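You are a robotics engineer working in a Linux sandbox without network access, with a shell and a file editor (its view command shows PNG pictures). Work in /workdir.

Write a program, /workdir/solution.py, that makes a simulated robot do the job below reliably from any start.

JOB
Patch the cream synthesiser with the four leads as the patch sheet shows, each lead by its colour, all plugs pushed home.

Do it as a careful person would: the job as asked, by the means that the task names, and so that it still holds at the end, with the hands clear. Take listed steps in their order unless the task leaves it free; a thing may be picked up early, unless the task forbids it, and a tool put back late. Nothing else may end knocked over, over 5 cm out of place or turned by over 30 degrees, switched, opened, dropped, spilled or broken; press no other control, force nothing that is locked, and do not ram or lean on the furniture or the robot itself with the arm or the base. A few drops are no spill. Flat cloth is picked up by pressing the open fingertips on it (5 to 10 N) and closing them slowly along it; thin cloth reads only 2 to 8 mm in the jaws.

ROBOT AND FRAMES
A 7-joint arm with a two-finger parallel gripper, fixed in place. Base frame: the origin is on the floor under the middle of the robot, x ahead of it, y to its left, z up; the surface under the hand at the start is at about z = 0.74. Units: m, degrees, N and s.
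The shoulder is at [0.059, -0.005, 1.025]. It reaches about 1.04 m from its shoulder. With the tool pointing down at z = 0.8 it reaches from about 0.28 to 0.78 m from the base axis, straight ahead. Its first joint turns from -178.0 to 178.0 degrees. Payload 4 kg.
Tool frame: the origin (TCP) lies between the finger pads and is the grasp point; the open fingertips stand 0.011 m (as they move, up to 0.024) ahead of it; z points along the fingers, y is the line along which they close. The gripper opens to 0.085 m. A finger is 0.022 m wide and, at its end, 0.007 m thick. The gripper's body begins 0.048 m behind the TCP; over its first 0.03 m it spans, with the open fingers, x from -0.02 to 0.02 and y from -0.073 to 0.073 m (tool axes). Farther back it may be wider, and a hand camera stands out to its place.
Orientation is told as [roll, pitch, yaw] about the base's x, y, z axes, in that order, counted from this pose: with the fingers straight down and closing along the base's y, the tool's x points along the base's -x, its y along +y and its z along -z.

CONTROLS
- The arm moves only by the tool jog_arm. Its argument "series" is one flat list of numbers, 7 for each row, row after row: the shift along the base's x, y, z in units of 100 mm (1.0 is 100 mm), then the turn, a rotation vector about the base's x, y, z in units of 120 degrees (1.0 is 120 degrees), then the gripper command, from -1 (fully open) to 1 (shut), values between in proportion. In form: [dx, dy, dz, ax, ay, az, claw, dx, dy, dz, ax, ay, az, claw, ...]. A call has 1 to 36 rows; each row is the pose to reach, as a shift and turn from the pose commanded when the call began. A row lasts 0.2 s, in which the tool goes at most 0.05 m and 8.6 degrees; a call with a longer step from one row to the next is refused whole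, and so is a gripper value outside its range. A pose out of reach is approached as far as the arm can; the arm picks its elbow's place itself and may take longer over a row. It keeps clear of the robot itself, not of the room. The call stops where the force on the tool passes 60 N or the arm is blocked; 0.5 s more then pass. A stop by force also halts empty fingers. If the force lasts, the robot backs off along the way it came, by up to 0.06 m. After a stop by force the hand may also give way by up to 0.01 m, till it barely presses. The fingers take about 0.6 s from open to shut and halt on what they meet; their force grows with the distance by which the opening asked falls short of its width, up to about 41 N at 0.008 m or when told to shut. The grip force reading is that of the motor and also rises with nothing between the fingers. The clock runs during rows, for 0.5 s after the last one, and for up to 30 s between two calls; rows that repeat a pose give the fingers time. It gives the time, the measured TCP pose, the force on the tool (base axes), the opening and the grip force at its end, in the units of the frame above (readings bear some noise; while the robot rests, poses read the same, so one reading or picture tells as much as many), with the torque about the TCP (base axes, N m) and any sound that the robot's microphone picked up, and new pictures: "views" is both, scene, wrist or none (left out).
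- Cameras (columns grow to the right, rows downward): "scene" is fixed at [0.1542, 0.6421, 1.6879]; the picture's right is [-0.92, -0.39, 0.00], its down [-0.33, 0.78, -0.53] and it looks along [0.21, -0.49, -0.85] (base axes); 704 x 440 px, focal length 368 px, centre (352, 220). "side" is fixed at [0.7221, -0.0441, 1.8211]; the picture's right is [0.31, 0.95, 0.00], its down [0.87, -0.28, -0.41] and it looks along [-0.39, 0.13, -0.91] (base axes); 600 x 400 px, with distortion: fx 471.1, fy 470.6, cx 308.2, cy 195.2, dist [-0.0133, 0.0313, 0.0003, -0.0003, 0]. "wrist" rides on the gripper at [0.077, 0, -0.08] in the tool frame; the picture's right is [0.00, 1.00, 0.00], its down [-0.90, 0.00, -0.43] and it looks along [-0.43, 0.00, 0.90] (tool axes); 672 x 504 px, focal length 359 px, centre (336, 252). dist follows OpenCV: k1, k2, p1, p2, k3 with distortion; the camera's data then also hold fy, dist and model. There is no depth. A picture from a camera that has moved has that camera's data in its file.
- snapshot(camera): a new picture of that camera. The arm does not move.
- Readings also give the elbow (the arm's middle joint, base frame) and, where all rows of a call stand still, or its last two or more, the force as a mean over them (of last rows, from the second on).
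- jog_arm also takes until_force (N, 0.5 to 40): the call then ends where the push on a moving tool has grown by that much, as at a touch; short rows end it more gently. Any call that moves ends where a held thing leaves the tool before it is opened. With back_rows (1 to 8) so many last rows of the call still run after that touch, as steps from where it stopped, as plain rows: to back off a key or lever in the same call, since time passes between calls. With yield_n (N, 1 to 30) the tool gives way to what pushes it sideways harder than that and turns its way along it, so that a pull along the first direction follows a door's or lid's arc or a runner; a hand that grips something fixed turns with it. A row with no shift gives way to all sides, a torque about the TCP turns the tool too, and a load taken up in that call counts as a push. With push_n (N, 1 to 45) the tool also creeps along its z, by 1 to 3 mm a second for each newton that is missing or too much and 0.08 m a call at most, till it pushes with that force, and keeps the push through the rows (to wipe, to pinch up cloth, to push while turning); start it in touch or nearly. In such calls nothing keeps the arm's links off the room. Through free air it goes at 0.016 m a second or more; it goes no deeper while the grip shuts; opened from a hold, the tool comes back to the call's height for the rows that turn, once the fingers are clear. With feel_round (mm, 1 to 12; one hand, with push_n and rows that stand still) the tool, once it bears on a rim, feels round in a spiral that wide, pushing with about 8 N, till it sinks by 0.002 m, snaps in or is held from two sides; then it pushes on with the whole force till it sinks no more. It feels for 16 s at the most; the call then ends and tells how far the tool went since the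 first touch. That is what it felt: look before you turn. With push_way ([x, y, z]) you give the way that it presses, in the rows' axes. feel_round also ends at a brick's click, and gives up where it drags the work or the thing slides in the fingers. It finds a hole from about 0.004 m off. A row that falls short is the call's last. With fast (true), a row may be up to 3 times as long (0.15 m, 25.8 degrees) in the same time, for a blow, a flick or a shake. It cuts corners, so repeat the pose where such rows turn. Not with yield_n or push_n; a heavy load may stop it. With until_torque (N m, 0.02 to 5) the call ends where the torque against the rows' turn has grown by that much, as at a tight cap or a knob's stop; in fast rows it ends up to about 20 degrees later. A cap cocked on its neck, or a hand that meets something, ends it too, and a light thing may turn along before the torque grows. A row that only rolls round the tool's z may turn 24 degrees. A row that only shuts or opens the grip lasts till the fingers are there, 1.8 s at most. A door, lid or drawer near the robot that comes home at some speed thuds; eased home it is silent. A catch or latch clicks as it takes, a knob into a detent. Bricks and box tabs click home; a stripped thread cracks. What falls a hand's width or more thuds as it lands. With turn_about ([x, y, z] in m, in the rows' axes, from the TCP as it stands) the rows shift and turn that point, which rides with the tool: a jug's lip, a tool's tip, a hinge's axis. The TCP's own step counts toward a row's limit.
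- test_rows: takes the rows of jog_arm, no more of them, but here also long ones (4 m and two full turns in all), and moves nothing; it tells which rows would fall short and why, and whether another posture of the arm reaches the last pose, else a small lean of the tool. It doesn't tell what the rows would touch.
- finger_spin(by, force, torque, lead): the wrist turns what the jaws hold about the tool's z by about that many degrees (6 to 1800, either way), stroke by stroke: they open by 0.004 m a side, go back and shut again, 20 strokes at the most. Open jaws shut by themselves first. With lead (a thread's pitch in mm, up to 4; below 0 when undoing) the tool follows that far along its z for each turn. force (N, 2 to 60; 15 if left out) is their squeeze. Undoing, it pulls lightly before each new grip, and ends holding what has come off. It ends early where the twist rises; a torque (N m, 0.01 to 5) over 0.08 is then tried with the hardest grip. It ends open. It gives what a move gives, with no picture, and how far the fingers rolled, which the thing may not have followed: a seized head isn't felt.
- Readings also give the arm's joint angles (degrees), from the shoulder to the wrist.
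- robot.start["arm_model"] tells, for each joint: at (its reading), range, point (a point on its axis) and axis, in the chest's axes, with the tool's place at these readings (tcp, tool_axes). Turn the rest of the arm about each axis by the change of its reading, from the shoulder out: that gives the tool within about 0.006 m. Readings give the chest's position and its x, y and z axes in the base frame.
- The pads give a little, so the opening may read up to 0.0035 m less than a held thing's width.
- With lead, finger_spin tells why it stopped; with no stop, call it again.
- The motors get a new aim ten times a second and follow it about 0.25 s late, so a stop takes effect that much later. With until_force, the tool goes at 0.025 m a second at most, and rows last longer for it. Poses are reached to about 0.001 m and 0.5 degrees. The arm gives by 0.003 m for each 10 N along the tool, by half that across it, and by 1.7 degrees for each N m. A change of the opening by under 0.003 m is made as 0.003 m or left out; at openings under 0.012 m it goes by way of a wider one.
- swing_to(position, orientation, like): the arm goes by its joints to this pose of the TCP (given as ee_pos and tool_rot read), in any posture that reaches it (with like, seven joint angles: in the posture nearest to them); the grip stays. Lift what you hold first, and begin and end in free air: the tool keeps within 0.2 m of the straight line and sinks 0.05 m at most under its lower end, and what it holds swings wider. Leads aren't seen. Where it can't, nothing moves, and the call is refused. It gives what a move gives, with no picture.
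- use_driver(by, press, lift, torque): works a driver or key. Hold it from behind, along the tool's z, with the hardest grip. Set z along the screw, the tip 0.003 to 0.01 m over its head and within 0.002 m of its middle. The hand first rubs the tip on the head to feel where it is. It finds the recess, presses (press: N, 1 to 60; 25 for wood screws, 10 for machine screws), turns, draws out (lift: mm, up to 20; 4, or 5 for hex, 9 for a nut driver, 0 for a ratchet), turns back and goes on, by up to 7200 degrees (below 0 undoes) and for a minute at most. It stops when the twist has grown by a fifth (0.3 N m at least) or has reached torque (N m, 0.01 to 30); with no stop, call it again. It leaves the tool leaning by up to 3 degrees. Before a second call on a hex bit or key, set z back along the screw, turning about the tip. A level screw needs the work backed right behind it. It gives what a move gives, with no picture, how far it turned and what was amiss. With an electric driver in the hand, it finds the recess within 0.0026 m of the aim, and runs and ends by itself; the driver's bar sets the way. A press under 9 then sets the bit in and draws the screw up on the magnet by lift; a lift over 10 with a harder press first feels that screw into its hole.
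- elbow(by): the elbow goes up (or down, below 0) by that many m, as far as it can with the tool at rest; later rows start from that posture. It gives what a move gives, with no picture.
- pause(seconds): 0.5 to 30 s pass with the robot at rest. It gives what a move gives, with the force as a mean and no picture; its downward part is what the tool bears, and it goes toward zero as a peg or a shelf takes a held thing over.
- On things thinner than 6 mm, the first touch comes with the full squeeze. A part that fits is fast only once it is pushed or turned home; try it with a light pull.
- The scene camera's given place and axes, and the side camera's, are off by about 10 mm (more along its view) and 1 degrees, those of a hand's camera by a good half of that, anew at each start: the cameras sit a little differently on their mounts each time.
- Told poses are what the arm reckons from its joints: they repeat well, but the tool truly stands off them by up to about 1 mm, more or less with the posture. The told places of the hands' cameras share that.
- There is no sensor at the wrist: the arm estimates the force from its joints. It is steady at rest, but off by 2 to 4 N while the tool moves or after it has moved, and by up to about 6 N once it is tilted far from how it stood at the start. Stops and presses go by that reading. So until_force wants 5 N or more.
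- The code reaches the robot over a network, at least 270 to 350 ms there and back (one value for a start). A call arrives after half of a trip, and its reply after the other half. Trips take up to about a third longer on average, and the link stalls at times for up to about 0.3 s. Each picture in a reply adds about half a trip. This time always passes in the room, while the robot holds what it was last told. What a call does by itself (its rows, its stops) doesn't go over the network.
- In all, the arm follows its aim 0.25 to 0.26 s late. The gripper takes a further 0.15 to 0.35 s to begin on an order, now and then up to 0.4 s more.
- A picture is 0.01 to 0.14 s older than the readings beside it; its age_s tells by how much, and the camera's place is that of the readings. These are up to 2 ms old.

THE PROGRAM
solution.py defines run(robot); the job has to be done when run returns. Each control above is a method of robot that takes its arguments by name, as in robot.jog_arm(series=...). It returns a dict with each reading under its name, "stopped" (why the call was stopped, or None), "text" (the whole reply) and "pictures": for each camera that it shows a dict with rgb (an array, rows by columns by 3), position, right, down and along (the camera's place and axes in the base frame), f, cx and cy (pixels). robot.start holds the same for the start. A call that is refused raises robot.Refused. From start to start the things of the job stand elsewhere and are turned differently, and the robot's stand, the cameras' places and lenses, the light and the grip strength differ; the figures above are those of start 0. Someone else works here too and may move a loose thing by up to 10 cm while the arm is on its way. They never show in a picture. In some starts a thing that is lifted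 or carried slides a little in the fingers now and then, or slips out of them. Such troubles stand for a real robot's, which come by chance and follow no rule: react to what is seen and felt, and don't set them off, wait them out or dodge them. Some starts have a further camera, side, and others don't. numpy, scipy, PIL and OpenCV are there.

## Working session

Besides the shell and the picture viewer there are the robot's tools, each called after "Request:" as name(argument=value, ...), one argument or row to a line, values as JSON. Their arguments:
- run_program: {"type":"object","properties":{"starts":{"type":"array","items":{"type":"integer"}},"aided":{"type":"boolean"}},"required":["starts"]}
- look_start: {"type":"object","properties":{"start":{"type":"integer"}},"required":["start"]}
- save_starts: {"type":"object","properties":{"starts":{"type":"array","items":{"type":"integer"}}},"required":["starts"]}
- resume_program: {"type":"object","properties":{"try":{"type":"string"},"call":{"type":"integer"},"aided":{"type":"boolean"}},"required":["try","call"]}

Start 0 reads:
time_s: 0.0
ee_pos: [0.3894, -0.1912, 1.1131]
tool_rot: [0.0, 0.0, 0.0]
force: [0.0, 0.0, 0.0]
ft_torque: [0.0, 0.0, 0.0]
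finger_gap: 0.0851
grasp_force: 0.0
joint angles: [-6.5, 9.3, 29.1, 84.9, -4.5, 87.0, -144.5]
elbow: [0.1301, -0.0139, 1.44]
chest position: [-0.0, 0.0001, 1.0246]
chest axes: [[1.0, 0.0, 0.0], [0.0, 1.0, 0.0], [0.0, 0.0, 1.0]]
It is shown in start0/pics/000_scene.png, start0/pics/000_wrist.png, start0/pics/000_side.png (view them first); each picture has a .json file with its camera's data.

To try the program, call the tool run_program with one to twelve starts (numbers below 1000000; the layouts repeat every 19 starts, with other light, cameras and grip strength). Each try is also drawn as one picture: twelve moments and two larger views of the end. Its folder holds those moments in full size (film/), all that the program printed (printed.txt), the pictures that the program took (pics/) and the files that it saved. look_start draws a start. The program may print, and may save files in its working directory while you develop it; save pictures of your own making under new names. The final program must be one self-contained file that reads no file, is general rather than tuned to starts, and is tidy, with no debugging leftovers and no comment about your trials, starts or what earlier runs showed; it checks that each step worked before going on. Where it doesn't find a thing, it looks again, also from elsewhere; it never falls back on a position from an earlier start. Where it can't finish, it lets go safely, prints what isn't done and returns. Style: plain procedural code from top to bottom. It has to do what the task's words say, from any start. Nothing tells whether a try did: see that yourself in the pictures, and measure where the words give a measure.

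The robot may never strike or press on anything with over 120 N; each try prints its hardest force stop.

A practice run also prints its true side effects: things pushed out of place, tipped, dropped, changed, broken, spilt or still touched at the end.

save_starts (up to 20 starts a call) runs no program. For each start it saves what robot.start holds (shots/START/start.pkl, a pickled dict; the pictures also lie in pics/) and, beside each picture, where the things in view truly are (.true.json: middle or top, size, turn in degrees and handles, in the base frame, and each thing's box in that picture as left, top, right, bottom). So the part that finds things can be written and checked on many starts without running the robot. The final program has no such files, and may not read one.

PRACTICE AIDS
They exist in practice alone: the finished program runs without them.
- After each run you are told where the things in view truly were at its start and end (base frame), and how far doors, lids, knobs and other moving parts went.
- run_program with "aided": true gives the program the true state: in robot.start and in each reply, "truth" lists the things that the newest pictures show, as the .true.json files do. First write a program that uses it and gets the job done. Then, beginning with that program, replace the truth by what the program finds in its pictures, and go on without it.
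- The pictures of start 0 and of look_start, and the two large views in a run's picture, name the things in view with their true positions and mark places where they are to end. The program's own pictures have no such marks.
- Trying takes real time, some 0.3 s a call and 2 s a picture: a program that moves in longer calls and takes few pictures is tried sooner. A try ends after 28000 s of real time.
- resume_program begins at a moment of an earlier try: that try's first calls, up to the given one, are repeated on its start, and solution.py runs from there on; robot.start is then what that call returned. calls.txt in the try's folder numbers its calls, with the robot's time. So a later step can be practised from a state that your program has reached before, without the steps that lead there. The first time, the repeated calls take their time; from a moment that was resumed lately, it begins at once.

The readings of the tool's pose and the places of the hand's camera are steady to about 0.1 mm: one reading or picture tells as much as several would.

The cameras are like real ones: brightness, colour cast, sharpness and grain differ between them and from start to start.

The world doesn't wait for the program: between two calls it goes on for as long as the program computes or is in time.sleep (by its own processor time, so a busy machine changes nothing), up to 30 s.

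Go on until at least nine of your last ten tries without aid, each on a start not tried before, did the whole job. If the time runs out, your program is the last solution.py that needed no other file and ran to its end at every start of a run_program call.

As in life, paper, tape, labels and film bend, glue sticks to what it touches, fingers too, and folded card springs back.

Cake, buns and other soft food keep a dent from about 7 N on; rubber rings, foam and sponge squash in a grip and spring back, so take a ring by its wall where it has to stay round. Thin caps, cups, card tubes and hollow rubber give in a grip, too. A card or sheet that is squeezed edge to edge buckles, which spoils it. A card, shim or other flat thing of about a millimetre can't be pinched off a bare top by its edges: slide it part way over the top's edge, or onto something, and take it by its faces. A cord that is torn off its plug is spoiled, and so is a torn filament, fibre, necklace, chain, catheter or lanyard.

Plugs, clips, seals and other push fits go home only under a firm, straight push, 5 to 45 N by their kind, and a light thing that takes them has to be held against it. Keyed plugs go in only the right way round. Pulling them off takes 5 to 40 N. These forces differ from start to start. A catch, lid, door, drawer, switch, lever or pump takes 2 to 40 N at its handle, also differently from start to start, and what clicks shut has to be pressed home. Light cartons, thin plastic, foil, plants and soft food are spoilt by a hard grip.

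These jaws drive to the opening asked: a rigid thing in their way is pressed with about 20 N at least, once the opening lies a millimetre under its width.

```bash
cd /workdir; ls -laR . | head -50; cat start0/pics/*.json; nproc; free -g; python3 -c "import cv2, scipy, numpy; print(cv2.__version__, scipy.__version__, numpy.__version__)"; pip list 2>/dev/null
```

```text
.:
total 16
drwxr-xr-x  4 agent agent 4096 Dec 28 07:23 .
drwxr-xr-x 22 root  root  4096 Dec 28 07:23 ..
drwxr-xr-x  2 agent agent 4096 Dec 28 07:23 pics
drwxr-xr-x  3 agent agent 4096 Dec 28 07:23 start0

./pics:
total 8
drwxr-xr-x 2 agent agent 4096 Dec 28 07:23 .
drwxr-xr-x 4 agent agent 4096 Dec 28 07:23 ..

./start0:
total 12
drwxr-xr-x 3 agent agent 4096 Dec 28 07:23 .
drwxr-xr-x 4 agent agent 4096 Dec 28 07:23 ..
drwxr-xr-x 2 agent agent 4096 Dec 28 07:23 pics

./start0/pics:
total 1364
drwxr-xr-x 2 agent agent   4096 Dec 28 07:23 .
drwxr-xr-x 3 agent agent   4096 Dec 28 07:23 ..
-rw-r--r-- 1 agent agent    198 Jan  1  1970 000_scene.json
-rw-r--r-- 1 agent agent 522443 Jan  1  1970 000_scene.png
-rw-r--r-- 1 agent agent    276 Jan  1  1970 000_side.json
-rw-r--r-- 1 agent agent 387073 Jan  1  1970 000_side.png
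-rw-r--r-- 1 agent agent    197 Jan  1  1970 000_wrist.json
-rw-r--r-- 1 agent agent 459958 Jan  1  1970 000_wrist.png
{"position": [0.1542, 0.6421, 1.6879], "right": [-0.9211, -0.3894, 0.0], "down": [-0.3303, 0.7811, -0.5299], "along": [0.2064, -0.4881, -0.848], "f": 368.1, "cx": 352.0, "cy": 220.0, "age_s": 0.098}{"position": [0.7221, -0.0441, 1.8211], "right": [0.309, 0.9511, 0.0], "down": [0.8663, -0.2815, -0.4127], "along": [-0.3925, 0.1275, -0.9109], "f": 471.1, "cx": 308.2, "cy": 195.2, "fy": 470.6, "dist": [-0.0133, 0.0313, 0.0003, -0.0003, 0], "model": "radial", "age_s": 0.097}{"position": [0.3127, -0.1904, 1.1934], "right": [0.0006, 1.0, -0.0015], "down": [0.9018, 0.0001, 0.4323], "along": [0.4323, -0.0017, -0.9018], "f": 359.4, "cx": 336.0, "cy": 252.0, "age_s": 0.093}2
               total        used        free      shared  buff/cache   available
Mem:               3           0           3           0           0           3
Swap:              0           0           0
4.12.0 1.16.1 2.3.5
```

View /workdir/start0/pics/000_scene.png

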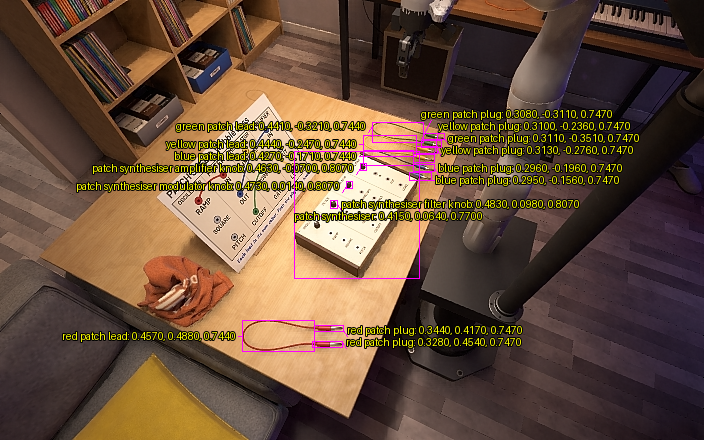

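View /workdir/start0/pics/000_wrist.png

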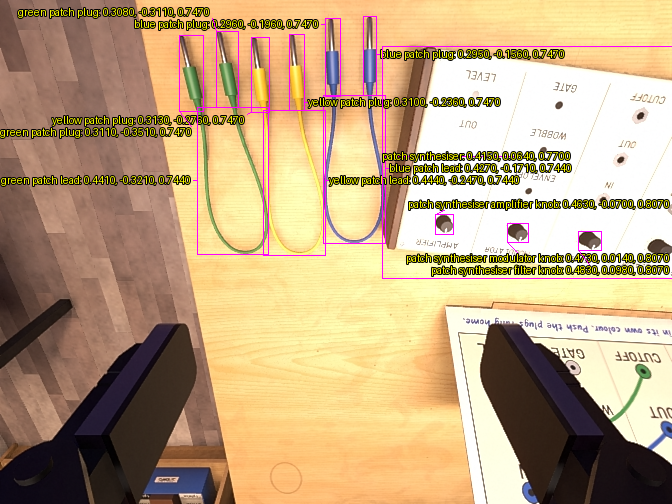

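View /workdir/start0/pics/000_side.png

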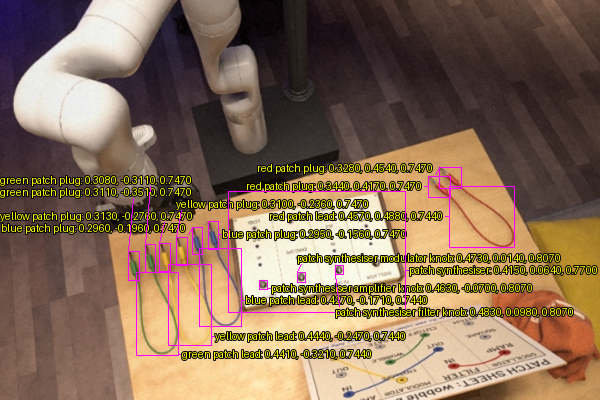

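Request:
save_starts(
  starts=[0,1,2,3,4,5,6,7,8,9,10,11,12,13,14,15,16,17,18],
)

```text
shots/0: start.pkl, pics/000_scene.true.json, pics/000_wrist.true.json, pics/000_side.true.json
shots/1: start.pkl, pics/000_scene.true.json, pics/000_wrist.true.json, pics/000_side.true.json
shots/2: start.pkl, pics/000_scene.true.json, pics/000_wrist.true.json, pics/000_side.true.json
shots/3: start.pkl, pics/000_scene.true.json, pics/000_wrist.true.json, pics/000_side.true.json
shots/4: start.pkl, pics/000_scene.true.json, pics/000_wrist.true.json, pics/000_side.true.json
shots/5: start.pkl, pics/000_scene.true.json, pics/000_wrist.true.json, pics/000_side.true.json
shots/6: start.pkl, pics/000_scene.true.json, pics/000_wrist.true.json, pics/000_side.true.json
shots/7: start.pkl, pics/000_scene.true.json, pics/000_wrist.true.json, pics/000_side.true.json
shots/8: start.pkl, pics/000_scene.true.json, pics/000_wrist.true.json, pics/000_side.true.json
shots/9: start.pkl, pics/000_scene.true.json, pics/000_wrist.true.json, pics/000_side.true.json
shots/10: start.pkl, pics/000_scene.true.json, pics/000_wrist.true.json, pics/000_side.true.json
shots/11: start.pkl, pics/000_scene.true.json, pics/000_wrist.true.json, pics/000_side.true.json
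shots/12: start.pkl, pics/000_scene.true.json, pics/000_wrist.true.json, pics/000_side.true.json
shots/13: start.pkl, pics/000_scene.true.json, pics/000_wrist.true.json, pics/000_side.true.json
shots/14: start.pkl, pics/000_scene.true.json, pics/000_wrist.true.json, pics/000_side.true.json
shots/15: start.pkl, pics/000_scene.true.json, pics/000_wrist.true.json, pics/000_side.true.json
shots/16: start.pkl, pics/000_scene.true.json, pics/000_wrist.true.json, pics/000_side.true.json
shots/17: start.pkl, pics/000_scene.true.json, pics/000_wrist.true.json, pics/000_side.true.json
shots/18: start.pkl, pics/000_scene.true.json, pics/000_wrist.true.json, pics/000_side.true.json
```

```bash
cd /workdir; ls -R shots/0; cat shots/0/pics/000_scene.true.json; python3 -c "
import pickle, numpy as np
s=pickle.load(open('shots/0/start.pkl','rb'))
for k,v in s.items():
    if k=='pictures':
        for c,p in v.items(): print(c,{a:(b if a!='rgb' else b.shape) for a,b in p.items()})
    else: print(k,v)
"
```

```text
shots/0:
pics
start.pkl

shots/0/pics:
000_scene.json
000_scene.png
000_scene.true.json
000_side.json
000_side.png
000_side.true.json
000_wrist.json
000_wrist.png
000_wrist.true.json
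{"time_s": 0.0, "things": [{"name": "red patch lead", "centre": [0.457, 0.488, 0.744], "corners": [[0.36, 0.468, 0.747], [0.376, 0.431, 0.747], [0.535, 0.499, 0.742], [0.52, 0.536, 0.742]], "top_z": 0.747, "box": [242, 320, 314, 351]}, {"name": "red patch plug", "centre": [0.344, 0.417, 0.747], "size": [0.014, 0.014, 0.074], "yaw": 119.0, "tilt": 90, "foot_top_z": [0.74, 0.754], "box": [314, 325, 343, 331]}, {"name": "red patch plug", "centre": [0.328, 0.454, 0.747], "size": [0.014, 0.014, 0.074], "yaw": -72.0, "tilt": 90, "foot_top_z": [0.74, 0.754], "box": [312, 341, 342, 347]}, {"name": "blue patch lead", "centre": [0.427, -0.171, 0.744], "corners": [[0.33, -0.155, 0.747], [0.331, -0.195, 0.747], [0.506, -0.187, 0.742], [0.504, -0.147, 0.742]], "top_z": 0.747, "box": [363, 150, 413, 165]}, {"name": "blue patch plug", "centre": [0.296, -0.196, 0.747], "size": [0.014, 0.014, 0.074], "yaw": 102.0, "tilt": 90, "foot_top_z": [0.74, 0.754], "box": [413, 164, 434, 171]}, {"name": "blue patch plug", "centre": [0.295, -0.156, 0.747], "size": [0.014, 0.014, 0.074], "yaw": -94.0, "tilt": 90, "foot_top_z": [0.74, 0.754], "box": [409, 172, 431, 180]}, {"name": "yellow patch lead", "centre": [0.444, -0.247, 0.744], "corners": [[0.345, -0.234, 0.747], [0.348, -0.274, 0.747], [0.523, -0.262, 0.742], [0.52, -0.22, 0.742]], "top_z": 0.747, "box": [363, 135, 416, 156]}, {"name": "yellow patch plug", "centre": [0.313, -0.276, 0.747], "size": [0.014, 0.014, 0.074], "yaw": 106.0, "tilt": 90, "foot_top_z": [0.74, 0.754], "box": [416, 146, 437, 153]}, {"name": "yellow patch plug", "centre": [0.31, -0.236, 0.747], "size": [0.014, 0.014, 0.074], "yaw": -96.0, "tilt": 90, "foot_top_z": [0.74, 0.754], "box": [413, 154, 434, 162]}, {"name": "green patch lead", "centre": [0.441, -0.321, 0.744], "corners":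 [[0.342, -0.308, 0.747], [0.346, -0.348, 0.747], [0.521, -0.336, 0.742], [0.518, -0.294, 0.742]], "top_z": 0.747, "box": [372, 122, 423, 142]}, {"name": "green patch plug", "centre": [0.311, -0.351, 0.747], "size": [0.014, 0.014, 0.074], "yaw": 103.0, "tilt": 90, "foot_top_z": [0.74, 0.754], "box": [423, 133, 444, 139]}, {"name": "green patch plug", "centre": [0.308, -0.311, 0.747], "size": [0.014, 0.014, 0.074], "yaw": -101.0, "tilt": 90, "foot_top_z": [0.74, 0.754], "box": [421, 140, 441, 147]}, {"name": "patch synthesiser amplifier knob", "centre": [0.463, -0.07, 0.807], "handles": [[0.463, -0.07, 0.808]], "moves": "turns", "axis": [0.0, 0.0, -1.0], "pivot": [0.463, -0.07, 0.798], "now": 135.0, "shut_open": [0.0, 270.0], "box": [360, 163, 366, 170]}, {"name": "patch synthesiser modulator knob", "centre": [0.473, 0.014, 0.807], "handles": [[0.473, 0.014, 0.808]], "moves": "turns", "axis": [0.0, 0.0, -1.0], "pivot": [0.473, 0.014, 0.798], "now": 135.0, "shut_open": [0.0, 270.0], "box": [346, 181, 352, 188]}, {"name": "patch synthesiser", "centre": [0.415, 0.064, 0.77], "size": [0.37, 0.21, 0.061], "yaw": -97.0, "tilt": 0, "foot_top_z": [0.74, 0.801], "box": [294, 151, 419, 278]}, {"name": "patch synthesiser filter knob", "centre": [0.483, 0.098, 0.807], "handles": [[0.483, 0.098, 0.808]], "moves": "turns", "axis": [0.0, 0.0, -1.0], "pivot": [0.483, 0.098, 0.798], "now": 135.0, "shut_open": [0.0, 270.0], "box": [330, 200, 337, 208]}]}stopped None
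text time_s: 0.0
ee_pos: [0.3894, -0.1912, 1.1131]
tool_rot: [0.0, 0.0, 0.0]
force: [0.0, 0.0, 0.0]
ft_torque: [0.0, 0.0, 0.0]
finger_gap: 0.0851
grasp_force: 0.0
joint angles: [-6.5, 9.3, 29.1, 84.9, -4.5, 87.0, -144.5]
elbow: [0.1301, -0.0139, 1.44]
chest position: [-0.0, 0.0001, 1.0246]
chest axes: [[1.0, 0.0, 0.0], [0.0, 1.0, 0.0], [0.0, 0.0, 1.0]]
time_s 0.0
ee_pos [0.3894, -0.1912, 1.1131]
tool_rot [0.0, 0.0, 0.0]
force [0.0, 0.0, 0.0]
ft_torque [0.0, 0.0, 0.0]
finger_gap 0.0851
grasp_force 0.0
joint angles [-6.5, 9.3, 29.1, 84.9, -4.5, 87.0, -144.5]
elbow [0.1301, -0.0139, 1.44]
chest position [-0.0, 0.0001, 1.0246]
chest axes [[1.0, 0.0, 0.0], [0.0, 1.0, 0.0], [0.0, 0.0, 1.0]]
scene {'position': array([0.1542, 0.6421, 1.6879]), 'right': array([-0.9211, -0.3894,  0.    ]), 'down': array([-0.3303,  0.7811, -0.5299]), 'along': array([ 0.2064, -0.4881, -0.848 ]), 'f': 368.1, 'cx': 352.0, 'cy': 220.0, 'age_s': 0.098, 'rgb': (440, 704, 3)}
wrist {'position': array([ 0.3127, -0.1904,  1.1934]), 'right': array([ 6.0e-04,  1.0e+00, -1.5e-03]), 'down': array([9.018e-01, 1.000e-04, 4.323e-01]), 'along': array([ 0.4323, -0.0017, -0.9018]), 'f': 359.4, 'cx': 336.0, 'cy': 252.0, 'age_s': 0.093, 'rgb': (504, 672, 3)}
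side {'position': array([ 0.7221, -0.0441,  1.8211]), 'right': array([0.309 , 0.9511, 0.    ]), 'down': array([ 0.8663, -0.2815, -0.4127]), 'along': array([-0.3925,  0.1275, -0.9109]), 'f': 471.1, 'cx': 308.2, 'cy': 195.2, 'fy': 470.6, 'dist': array([-0.0133,  0.0313,  0.0003, -0.0003,  0.    ]), 'model': 'radial', 'age_s': 0.097, 'rgb': (400, 600, 3)}
arm_model {'at': [-6.49, 9.3, 29.1, 84.89, -4.51, 86.96, -144.49], 'range': [[-175.0, 175.0], [-126.0, 126.0], [-175.0, 175.0], [2.0, 145.0], [-175.0, 175.0], [-117.0, 117.0], [-175.0, 175.0]], 'point': [[0.06, 0.0, -0.1284], [0.0594, -0.0053, 0.0], [0.0924, -0.0155, 0.2076], [0.1299, -0.0142, 0.4147], [0.303, -0.1299, 0.4033], [0.3892, -0.1911, 0.3977], [0.3894, -0.191, 0.2302]], 'axis': [[0.0, 0.0, 1.0], [0.113, 0.9936, 0.0], [-0.1605, 0.0183, -0.9869], [0.5756, 0.814, -0.0786], [-0.813, 0.5799, 0.0527], [0.5807, 0.8141, 0.0], [-0.0003, 0.0003, 1.0]], 'slides': [False, False, False, False, False, False, False], 'tcp': [0.3894, -0.1911, 0.0882], 'tool_axes': [[-1.0, -0.0001, -0.0003], [-0.0001, 1.0, -0.0003], [0.0003, -0.0003, -1.0]]}
```

```bash
cd /workdir; mkdir -p v; cat > mont.py <<'E'
import sys, cv2, numpy as np
def mont(files,cols,out,scale=1.0):
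    ims=[cv2.imread(f) if isinstance(f,str) else f for f in files]
    ims=[cv2.resize(i,None,fx=scale,fy=scale,interpolation=cv2.INTER_AREA if scale<1 else cv2.INTER_CUBIC) for i in ims]
    h=max(i.shape[0] for i in ims); w=max(i.shape[1] for i in ims)
    rows=(len(ims)+cols-1)//cols
    M=np.zeros((rows*h,cols*w,3),np.uint8)
    for k,i in enumerate(ims):
        M[k//cols*h:k//cols*h+i.shape[0],k%cols*w:k%cols*w+i.shape[1]]=i
    cv2.imwrite(out,M)
if __name__=='__main__':
    mont(sys.argv[4:],int(sys.argv[2]),sys.argv[1],float(sys.argv[3]))
E
python3 mont.py v/a.png 3 1 shots/{0,1,2,3,4,5,6,7,8}/pics/000_scene.png
python3 mont.py v/b.png 3 1 shots/{9,10,11,12,13,14,15,16,17}/pics/000_scene.png
python3 mont.py v/c.png 3 1 shots/{0,1,2,3,4,5,6,7,8}/pics/000_wrist.png
python3 - <<'E'
import json,pickle,numpy as np
for i in range(19):
    s=pickle.load(open(f'shots/{i}/start.pkl','rb'))
    T={}
    for c in ['scene','wrist','side']:
        try:
            for t in json.load(open(f'shots/{i}/pics/000_{c}.true.json'))['things']:
                T[(t['name'],tuple(t['centre']))]=t
        except Exception as e: print(e)
    print(i,s['ee_pos'],s['tool_rot'],s['chest position'],s['arm_model']['point'][1],list(s['pictures']),{c:(p['rgb'].shape,p['f'],p.get('dist')) for c,p in s['pictures'].items() if c=='wrist'})
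    for t in T.values():
        if t['name']=='patch synthesiser': print('   synth',t['centre'],t['size'],t['yaw'])
    for col in ['red','blue','yellow','green','black','white','orange']:
        L=[(t['centre'],t['yaw'],t['size'][2]) for t in T.values() if t['name']==col+' patch plug']
        if L: print('    ',col,L)
    print('    others',set(t['name'] for t in T.values() if 'plug' not in t['name'] and 'lead' not in t['name'] and 'synth' not in t['name']))
E
```

```text
0 [0.3894, -0.1912, 1.1131] [0.0, 0.0, 0.0] [-0.0, 0.0001, 1.0246] [0.0594, -0.0053, 0.0] ['scene', 'wrist', 'side'] {'wrist': ((504, 672, 3), 359.4, None)}
   synth [0.415, 0.064, 0.77] [0.37, 0.21, 0.061] -97.0
     red [([0.344, 0.417, 0.747], 119.0, 0.074), ([0.328, 0.454, 0.747], -72.0, 0.074)]
     blue [([0.296, -0.196, 0.747], 102.0, 0.074), ([0.295, -0.156, 0.747], -94.0, 0.074)]
     yellow [([0.313, -0.276, 0.747], 106.0, 0.074), ([0.31, -0.236, 0.747], -96.0, 0.074)]
     green [([0.311, -0.351, 0.747], 103.0, 0.074), ([0.308, -0.311, 0.747], -101.0, 0.074)]
    others set()
1 [0.4253, 0.1746, 1.064] [0.1, 0.0, 0.0] [0.0002, -0.0002, 1.0248] [0.06, -0.0054, 0.0] ['scene', 'wrist', 'side'] {'wrist': ((504, 672, 3), 359.4, None)}
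   synth [0.538, 0.231, 0.77] [0.37, 0.21, 0.061] -82.0
     red [([0.482, 0.477, 0.747], 91.0, 0.074), ([0.485, 0.517, 0.747], -100.0, 0.074)]
     blue [([0.503, -0.093, 0.747], 124.0, 0.074), ([0.484, -0.058, 0.747], -68.0, 0.074)]
     yellow [([0.407, -0.163, 0.747], 96.0, 0.074), ([0.407, -0.123, 0.747], -96.0, 0.074)]
     green [([0.449, -0.248, 0.747], 85.0, 0.074), ([0.457, -0.209, 0.747], -108.0, 0.074)]
    others set()
2 [0.4155, -0.1967, 1.0746] [0.0, 0.1, 0.1] [0.0001, -0.0001, 1.0249] [0.0598, -0.0054, 0.0] ['scene', 'wrist', 'side'] {'wrist': ((504, 672, 3), 359.4, None)}
     red [([0.333, 0.483, 0.747], 76.0, 0.074), ([0.347, 0.521, 0.747], -115.0, 0.074)]
     blue [([0.38, -0.157, 0.747], 99.0, 0.074), ([0.379, -0.117, 0.747], -94.0, 0.074)]
     yellow [([0.364, -0.23, 0.747], 110.0, 0.074), ([0.364, -0.19, 0.747], -122.0, 0.074)]
     green [([0.39, -0.308, 0.747], 104.0, 0.074), ([0.386, -0.268, 0.747], -90.0, 0.074)]
    others set()
3 [0.436, 0.2178, 1.0841] [0.0, 0.1, -0.1] [-0.0, -0.0, 1.0247] [0.061, -0.0053, 0.0] ['scene', 'wrist', 'side'] {'wrist': ((504, 672, 3), 359.4, None)}
   synth [0.467, 0.191, 0.77] [0.37, 0.21, 0.061] -71.0
     red [([0.48, 0.516, 0.747], 114.0, 0.074), ([0.467, 0.554, 0.747], -78.0, 0.074)]
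     blue [([0.394, -0.086, 0.747], 96.0, 0.074), ([0.394, -0.046, 0.747], -96.0, 0.074)]
     yellow [([0.416, -0.173, 0.747], 99.0, 0.074), ([0.414, -0.133, 0.747], -93.0, 0.074)]
     green [([0.37, -0.259, 0.747], 98.0, 0.074), ([0.369, -0.219, 0.747], -95.0, 0.074)]
    others set()
4 [0.4754, 0.2637, 1.0104] [0.0, -0.1, 0.0] [0.0002, 0.0, 1.0249] [0.062, -0.005, 0.0] ['scene', 'wrist', 'side'] {'wrist': ((504, 672, 3), 359.4, None)}
   synth [0.511, 0.11, 0.77] [0.37, 0.21, 0.061] -108.0
     red [([0.46, 0.454, 0.747], 73.0, 0.074), ([0.476, 0.491, 0.747], -119.0, 0.074)]
     blue [([0.414, -0.162, 0.747], 102.0, 0.074), ([0.414, -0.122, 0.747], -96.0, 0.074)]
     yellow [([0.414, -0.23, 0.747], 126.0, 0.074), ([0.414, -0.19, 0.747], -111.0, 0.074)]
     green [([0.414, -0.298, 0.747], 98.0, 0.074), ([0.414, -0.258, 0.747], -101.0, 0.074)]
    others set()
5 [0.4791, 0.1379, 1.0695] [0.0, -0.1, 0.0] [0.0001, -0.0, 1.0249] [0.0588, -0.0052, 0.0] ['scene', 'wrist', 'side'] {'wrist': ((504, 672, 3), 359.4, None)}
   synth [0.428, 0.244, 0.77] [0.37, 0.21, 0.061] -96.0
     red [([0.318, 0.53, 0.747], 116.0, 0.074), ([0.304, 0.568, 0.747], -75.0, 0.074)]
     blue [([0.414, -0.067, 0.747], -121.0, 0.074), ([0.421, -0.028, 0.747], -120.0, 0.074)]
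     yellow [([0.293, -0.033, 0.747], 81.0, 0.074), ([0.3, 0.007, 0.747], 81.0, 0.074)]
     green [([0.363, -0.201, 0.747], -72.0, 0.074), ([0.344, -0.165, 0.747], -65.0, 0.074)]
    others set()
6 [0.4455, 0.1236, 1.0105] [0.0, -0.1, 0.0] [-0.0, -0.0001, 1.0247] [0.0583, -0.0051, 0.0] ['scene', 'wrist', 'side'] {'wrist': ((504, 672, 3), 359.4, None)}
   synth [0.454, 0.179, 0.77] [0.37, 0.21, 0.061] -76.0
     red [([0.399, 0.435, 0.747], -135.0, 0.074), ([0.417, 0.471, 0.747], -123.0, 0.074)]
     blue [([0.347, -0.098, 0.747], 104.0, 0.074), ([0.341, -0.059, 0.747], -87.0, 0.074)]
     yellow [([0.29, -0.224, 0.747], 99.0, 0.074), ([0.291, -0.183, 0.747], -99.0, 0.074)]
     green [([0.328, -0.296, 0.747], 94.0, 0.074), ([0.33, -0.256, 0.747], -119.0, 0.074)]
    others set()
7 [0.4037, -0.2208, 1.1133] [0.0, -0.1, 0.1] [-0.0, 0.0001, 1.0248] [0.0592, -0.0053, 0.0] ['scene', 'wrist', 'side'] {'wrist': ((504, 672, 3), 359.4, None)}
     red [([0.367, 0.453, 0.747], 74.0, 0.074), ([0.382, 0.491, 0.747], -117.0, 0.074)]
     blue [([0.386, -0.116, 0.747], 84.0, 0.074), ([0.395, -0.077, 0.747], -108.0, 0.074)]
     yellow [([0.322, -0.221, 0.747], 93.0, 0.074), ([0.324, -0.181, 0.747], -100.0, 0.074)]
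     green [([0.365, -0.302, 0.747], 95.0, 0.074), ([0.367, -0.262, 0.747], -99.0, 0.074)]
    others set()
8 [0.4371, 0.0759, 1.0879] [0.0, -0.1, 0.0] [0.0003, -0.0001, 1.0249] [0.0565, -0.0041, 0.0] ['scene', 'wrist', 'side'] {'wrist': ((504, 672, 3), 359.4, None)}
   synth [0.53, 0.231, 0.77] [0.37, 0.21, 0.061] -93.0
     red [([0.518, 0.574, 0.747], 128.0, 0.074), ([0.497, 0.608, 0.747], -64.0, 0.074)]
     blue [([0.499, -0.046, 0.747], -121.0, 0.074), ([0.515, -0.009, 0.747], -120.0, 0.074)]
     yellow [([0.406, -0.118, 0.747], 87.0, 0.074), ([0.409, -0.078, 0.747], 88.0, 0.074)]
     green [([0.498, -0.206, 0.747], 103.0, 0.074), ([0.495, -0.166, 0.747], 99.0, 0.074)]
    others set()
9 [0.4582, -0.0413, 1.1004] [0.0, -0.1, 0.0] [-0.0001, 0.0001, 1.0249] [0.0645, 0.0029, 0.0] ['scene', 'wrist', 'side'] {'wrist': ((504, 672, 3), 359.4, None)}
   synth [0.447, 0.101, 0.77] [0.37, 0.21, 0.061] -94.0
     red [([0.406, 0.427, 0.747], 93.0, 0.074), ([0.407, 0.468, 0.747], -98.0, 0.074)]
     blue [([0.333, -0.154, 0.747], 97.0, 0.074), ([0.334, -0.114, 0.747], -98.0, 0.074)]
     yellow [([0.32, -0.227, 0.747], 93.0, 0.074), ([0.323, -0.187, 0.747], -105.0, 0.074)]
     green [([0.313, -0.305, 0.747], 91.0, 0.074), ([0.32, -0.266, 0.747], -106.0, 0.074)]
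    others set()
10 [0.4393, 0.1354, 1.1031] [0.0, 0.0, 0.0] [-0.0002, -0.0, 1.0247] [0.0577, -0.0049, 0.0] ['scene', 'wrist', 'side'] {'wrist': ((504, 672, 3), 359.4, None)}
   synth [0.421, 0.224, 0.77] [0.37, 0.21, 0.061] -87.0
     red [([0.318, 0.532, 0.747], 100.0, 0.074), ([0.315, 0.572, 0.747], -91.0, 0.074)]
     blue [([0.361, -0.036, 0.747], 102.0, 0.074), ([0.357, 0.004, 0.747], -90.0, 0.074)]
     yellow [([0.307, -0.109, 0.747], 97.0, 0.074), ([0.307, -0.069, 0.747], -96.0, 0.074)]
     green [([0.314, -0.206, 0.747], 90.0, 0.074), ([0.32, -0.166, 0.747], -104.0, 0.074)]
    others set()
11 [0.4877, 0.2407, 1.0663] [0.0, 0.0, 0.0] [0.0001, -0.0, 1.025] [0.0614, -0.0052, 0.0] ['scene', 'wrist', 'side'] {'wrist': ((504, 672, 3), 359.4, None)}
   synth [0.417, 0.154, 0.77] [0.37, 0.21, 0.061] -73.0
     red [([0.414, 0.457, 0.747], 117.0, 0.074), ([0.399, 0.495, 0.747], -74.0, 0.074)]
     blue [([0.408, -0.143, 0.747], -165.0, 0.074), ([0.394, -0.106, 0.747], -76.0, 0.074)]
     yellow [([0.296, -0.188, 0.747], 86.0, 0.074), ([0.304, -0.148, 0.747], -158.0, 0.074)]
     green [([0.389, -0.294, 0.747], 90.0, 0.074), ([0.394, -0.254, 0.747], -104.0, 0.074)]
    others set()
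12 [0.4354, 0.1479, 1.0617] [0.0, 0.0, -0.1] [0.0, 0.0, 1.0248] [0.0581, -0.005, 0.0] ['scene', 'wrist', 'side'] {'wrist': ((504, 672, 3), 359.4, None)}
   synth [0.504, 0.251, 0.77] [0.37, 0.21, 0.061] -110.0
     red [([0.467, 0.531, 0.747], 107.0, 0.074), ([0.459, 0.57, 0.747], -84.0, 0.074)]
     blue [([0.384, -0.044, 0.747], 118.0, 0.074), ([0.369, -0.007, 0.747], -74.0, 0.074)]
     yellow [([0.364, -0.13, 0.747], 117.0, 0.074), ([0.364, -0.09, 0.747], -98.0, 0.074)]
     green [([0.344, -0.204, 0.747], 106.0, 0.074), ([0.34, -0.164, 0.747], -96.0, 0.074)]
    others set()
13 [0.3569, 0.3043, 1.0547] [0.0, 0.0, -0.1] [-0.0, 0.0001, 1.0248] [0.0636, -0.004, 0.0] ['scene', 'wrist', 'side'] {'wrist': ((504, 672, 3), 359.4, None)}
   synth [0.411, 0.168, 0.77] [0.37, 0.21, 0.061] -84.0
     red [([0.388, 0.467, 0.747], 88.0, 0.074), ([0.393, 0.506, 0.747], -103.0, 0.074)]
     blue [([0.346, -0.133, 0.747], 100.0, 0.074), ([0.343, -0.093, 0.747], -92.0, 0.074)]
     yellow [([0.301, -0.227, 0.747], 107.0, 0.074), ([0.301, -0.187, 0.747], -96.0, 0.074)]
     green [([0.313, -0.307, 0.747], 101.0, 0.074), ([0.311, -0.267, 0.747], -94.0, 0.074)]
    others set()
14 [0.454, 0.0718, 1.0799] [0.0, 0.0, 0.0] [0.0001, -0.0001, 1.025] [0.057, -0.0045, 0.0] ['scene', 'wrist', 'side'] {'wrist': ((504, 672, 3), 359.4, None)}
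   synth [0.445, 0.22, 0.77] [0.37, 0.21, 0.061] -82.0
     red [([0.291, 0.512, 0.747], 126.0, 0.074), ([0.271, 0.547, 0.747], -66.0, 0.074)]
     blue [([0.343, -0.05, 0.747], 131.0, 0.074), ([0.349, -0.011, 0.747], -106.0, 0.074)]
     yellow [([0.311, -0.126, 0.747], 100.0, 0.074), ([0.311, -0.086, 0.747], -98.0, 0.074)]
     green [([0.292, -0.204, 0.747], 88.0, 0.074), ([0.299, -0.164, 0.747], -106.0, 0.074)]
    others set()
15 [0.4593, 0.0216, 1.0988] [0.1, 0.0, 0.0] [-0.0001, -0.0003, 1.0248] [0.0562, -0.0038, 0.0] ['scene', 'wrist', 'side'] {'wrist': ((504, 672, 3), 359.4, None)}
   synth [0.523, 0.092, 0.77] [0.37, 0.21, 0.061] -103.0
     red [([0.444, 0.395, 0.747], 99.0, 0.074), ([0.442, 0.435, 0.747], -93.0, 0.074)]
     blue [([0.432, -0.194, 0.747], -110.0, 0.074), ([0.444, -0.156, 0.747], -122.0, 0.074)]
     yellow [([0.414, -0.28, 0.747], 99.0, 0.074), ([0.414, -0.24, 0.747], -156.0, 0.074)]
     green [([0.39, -0.35, 0.747], 93.0, 0.074), ([0.393, -0.31, 0.747], -100.0, 0.074)]
    others set()
16 [0.4724, -0.1052, 1.0807] [-0.1, -0.1, 0.1] [-0.0, -0.0, 1.0247] [0.0609, -0.0053, 0.0] ['scene', 'wrist', 'side'] {'wrist': ((504, 672, 3), 359.4, None)}
   synth [0.499, 0.166, 0.77] [0.37, 0.21, 0.061] -107.0
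     red [([0.392, 0.482, 0.747], 118.0, 0.074), ([0.377, 0.519, 0.747], -73.0, 0.074)]
     blue [([0.349, -0.11, 0.747], 120.0, 0.074), ([0.351, -0.07, 0.747], -99.0, 0.074)]
     yellow [([0.364, -0.18, 0.747], 92.0, 0.074), ([0.364, -0.14, 0.747], 106.0, 0.074)]
     green [([0.439, -0.256, 0.747], 117.0, 0.074), ([0.429, -0.217, 0.747], 108.0, 0.074)]
    others set()
17 [0.3687, 0.2946, 1.0119] [0.0, 0.0, 0.0] [-0.0, 0.0001, 1.0248] [0.0633, -0.0043, 0.0] ['scene', 'wrist', 'side'] {'wrist': ((504, 672, 3), 359.4, None)}
   synth [0.438, 0.121, 0.77] [0.37, 0.21, 0.061] -96.0
     red [([0.351, 0.479, 0.747], 67.0, 0.074), ([0.37, 0.514, 0.747], -124.0, 0.074)]
     blue [([0.296, -0.155, 0.747], 82.0, 0.074), ([0.304, -0.115, 0.747], -138.0, 0.074)]
     yellow [([0.39, -0.229, 0.747], -98.0, 0.074), ([0.39, -0.19, 0.747], 94.0, 0.074)]
     green [([0.338, -0.31, 0.747], -153.0, 0.074), ([0.33, -0.271, 0.747], 107.0, 0.074)]
    others set()
18 [0.386, -0.2495, 1.1129] [0.0, 0.0, 0.0] [0.0001, -0.0001, 1.025] [0.0586, -0.0052, 0.0] ['scene', 'wrist', 'side'] {'wrist': ((504, 672, 3), 359.4, None)}
     red [([0.337, 0.389, 0.747], 96.0, 0.074), ([0.337, 0.429, 0.747], -95.0, 0.074)]
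     blue [([0.364, -0.212, 0.747], 102.0, 0.074), ([0.364, -0.172, 0.747], -97.0, 0.074)]
     yellow [([0.364, -0.28, 0.747], 110.0, 0.074), ([0.364, -0.24, 0.747], -116.0, 0.074)]
     green [([0.362, -0.351, 0.747], 101.0, 0.074), ([0.36, -0.311, 0.747], -100.0, 0.074)]
    others set()
```

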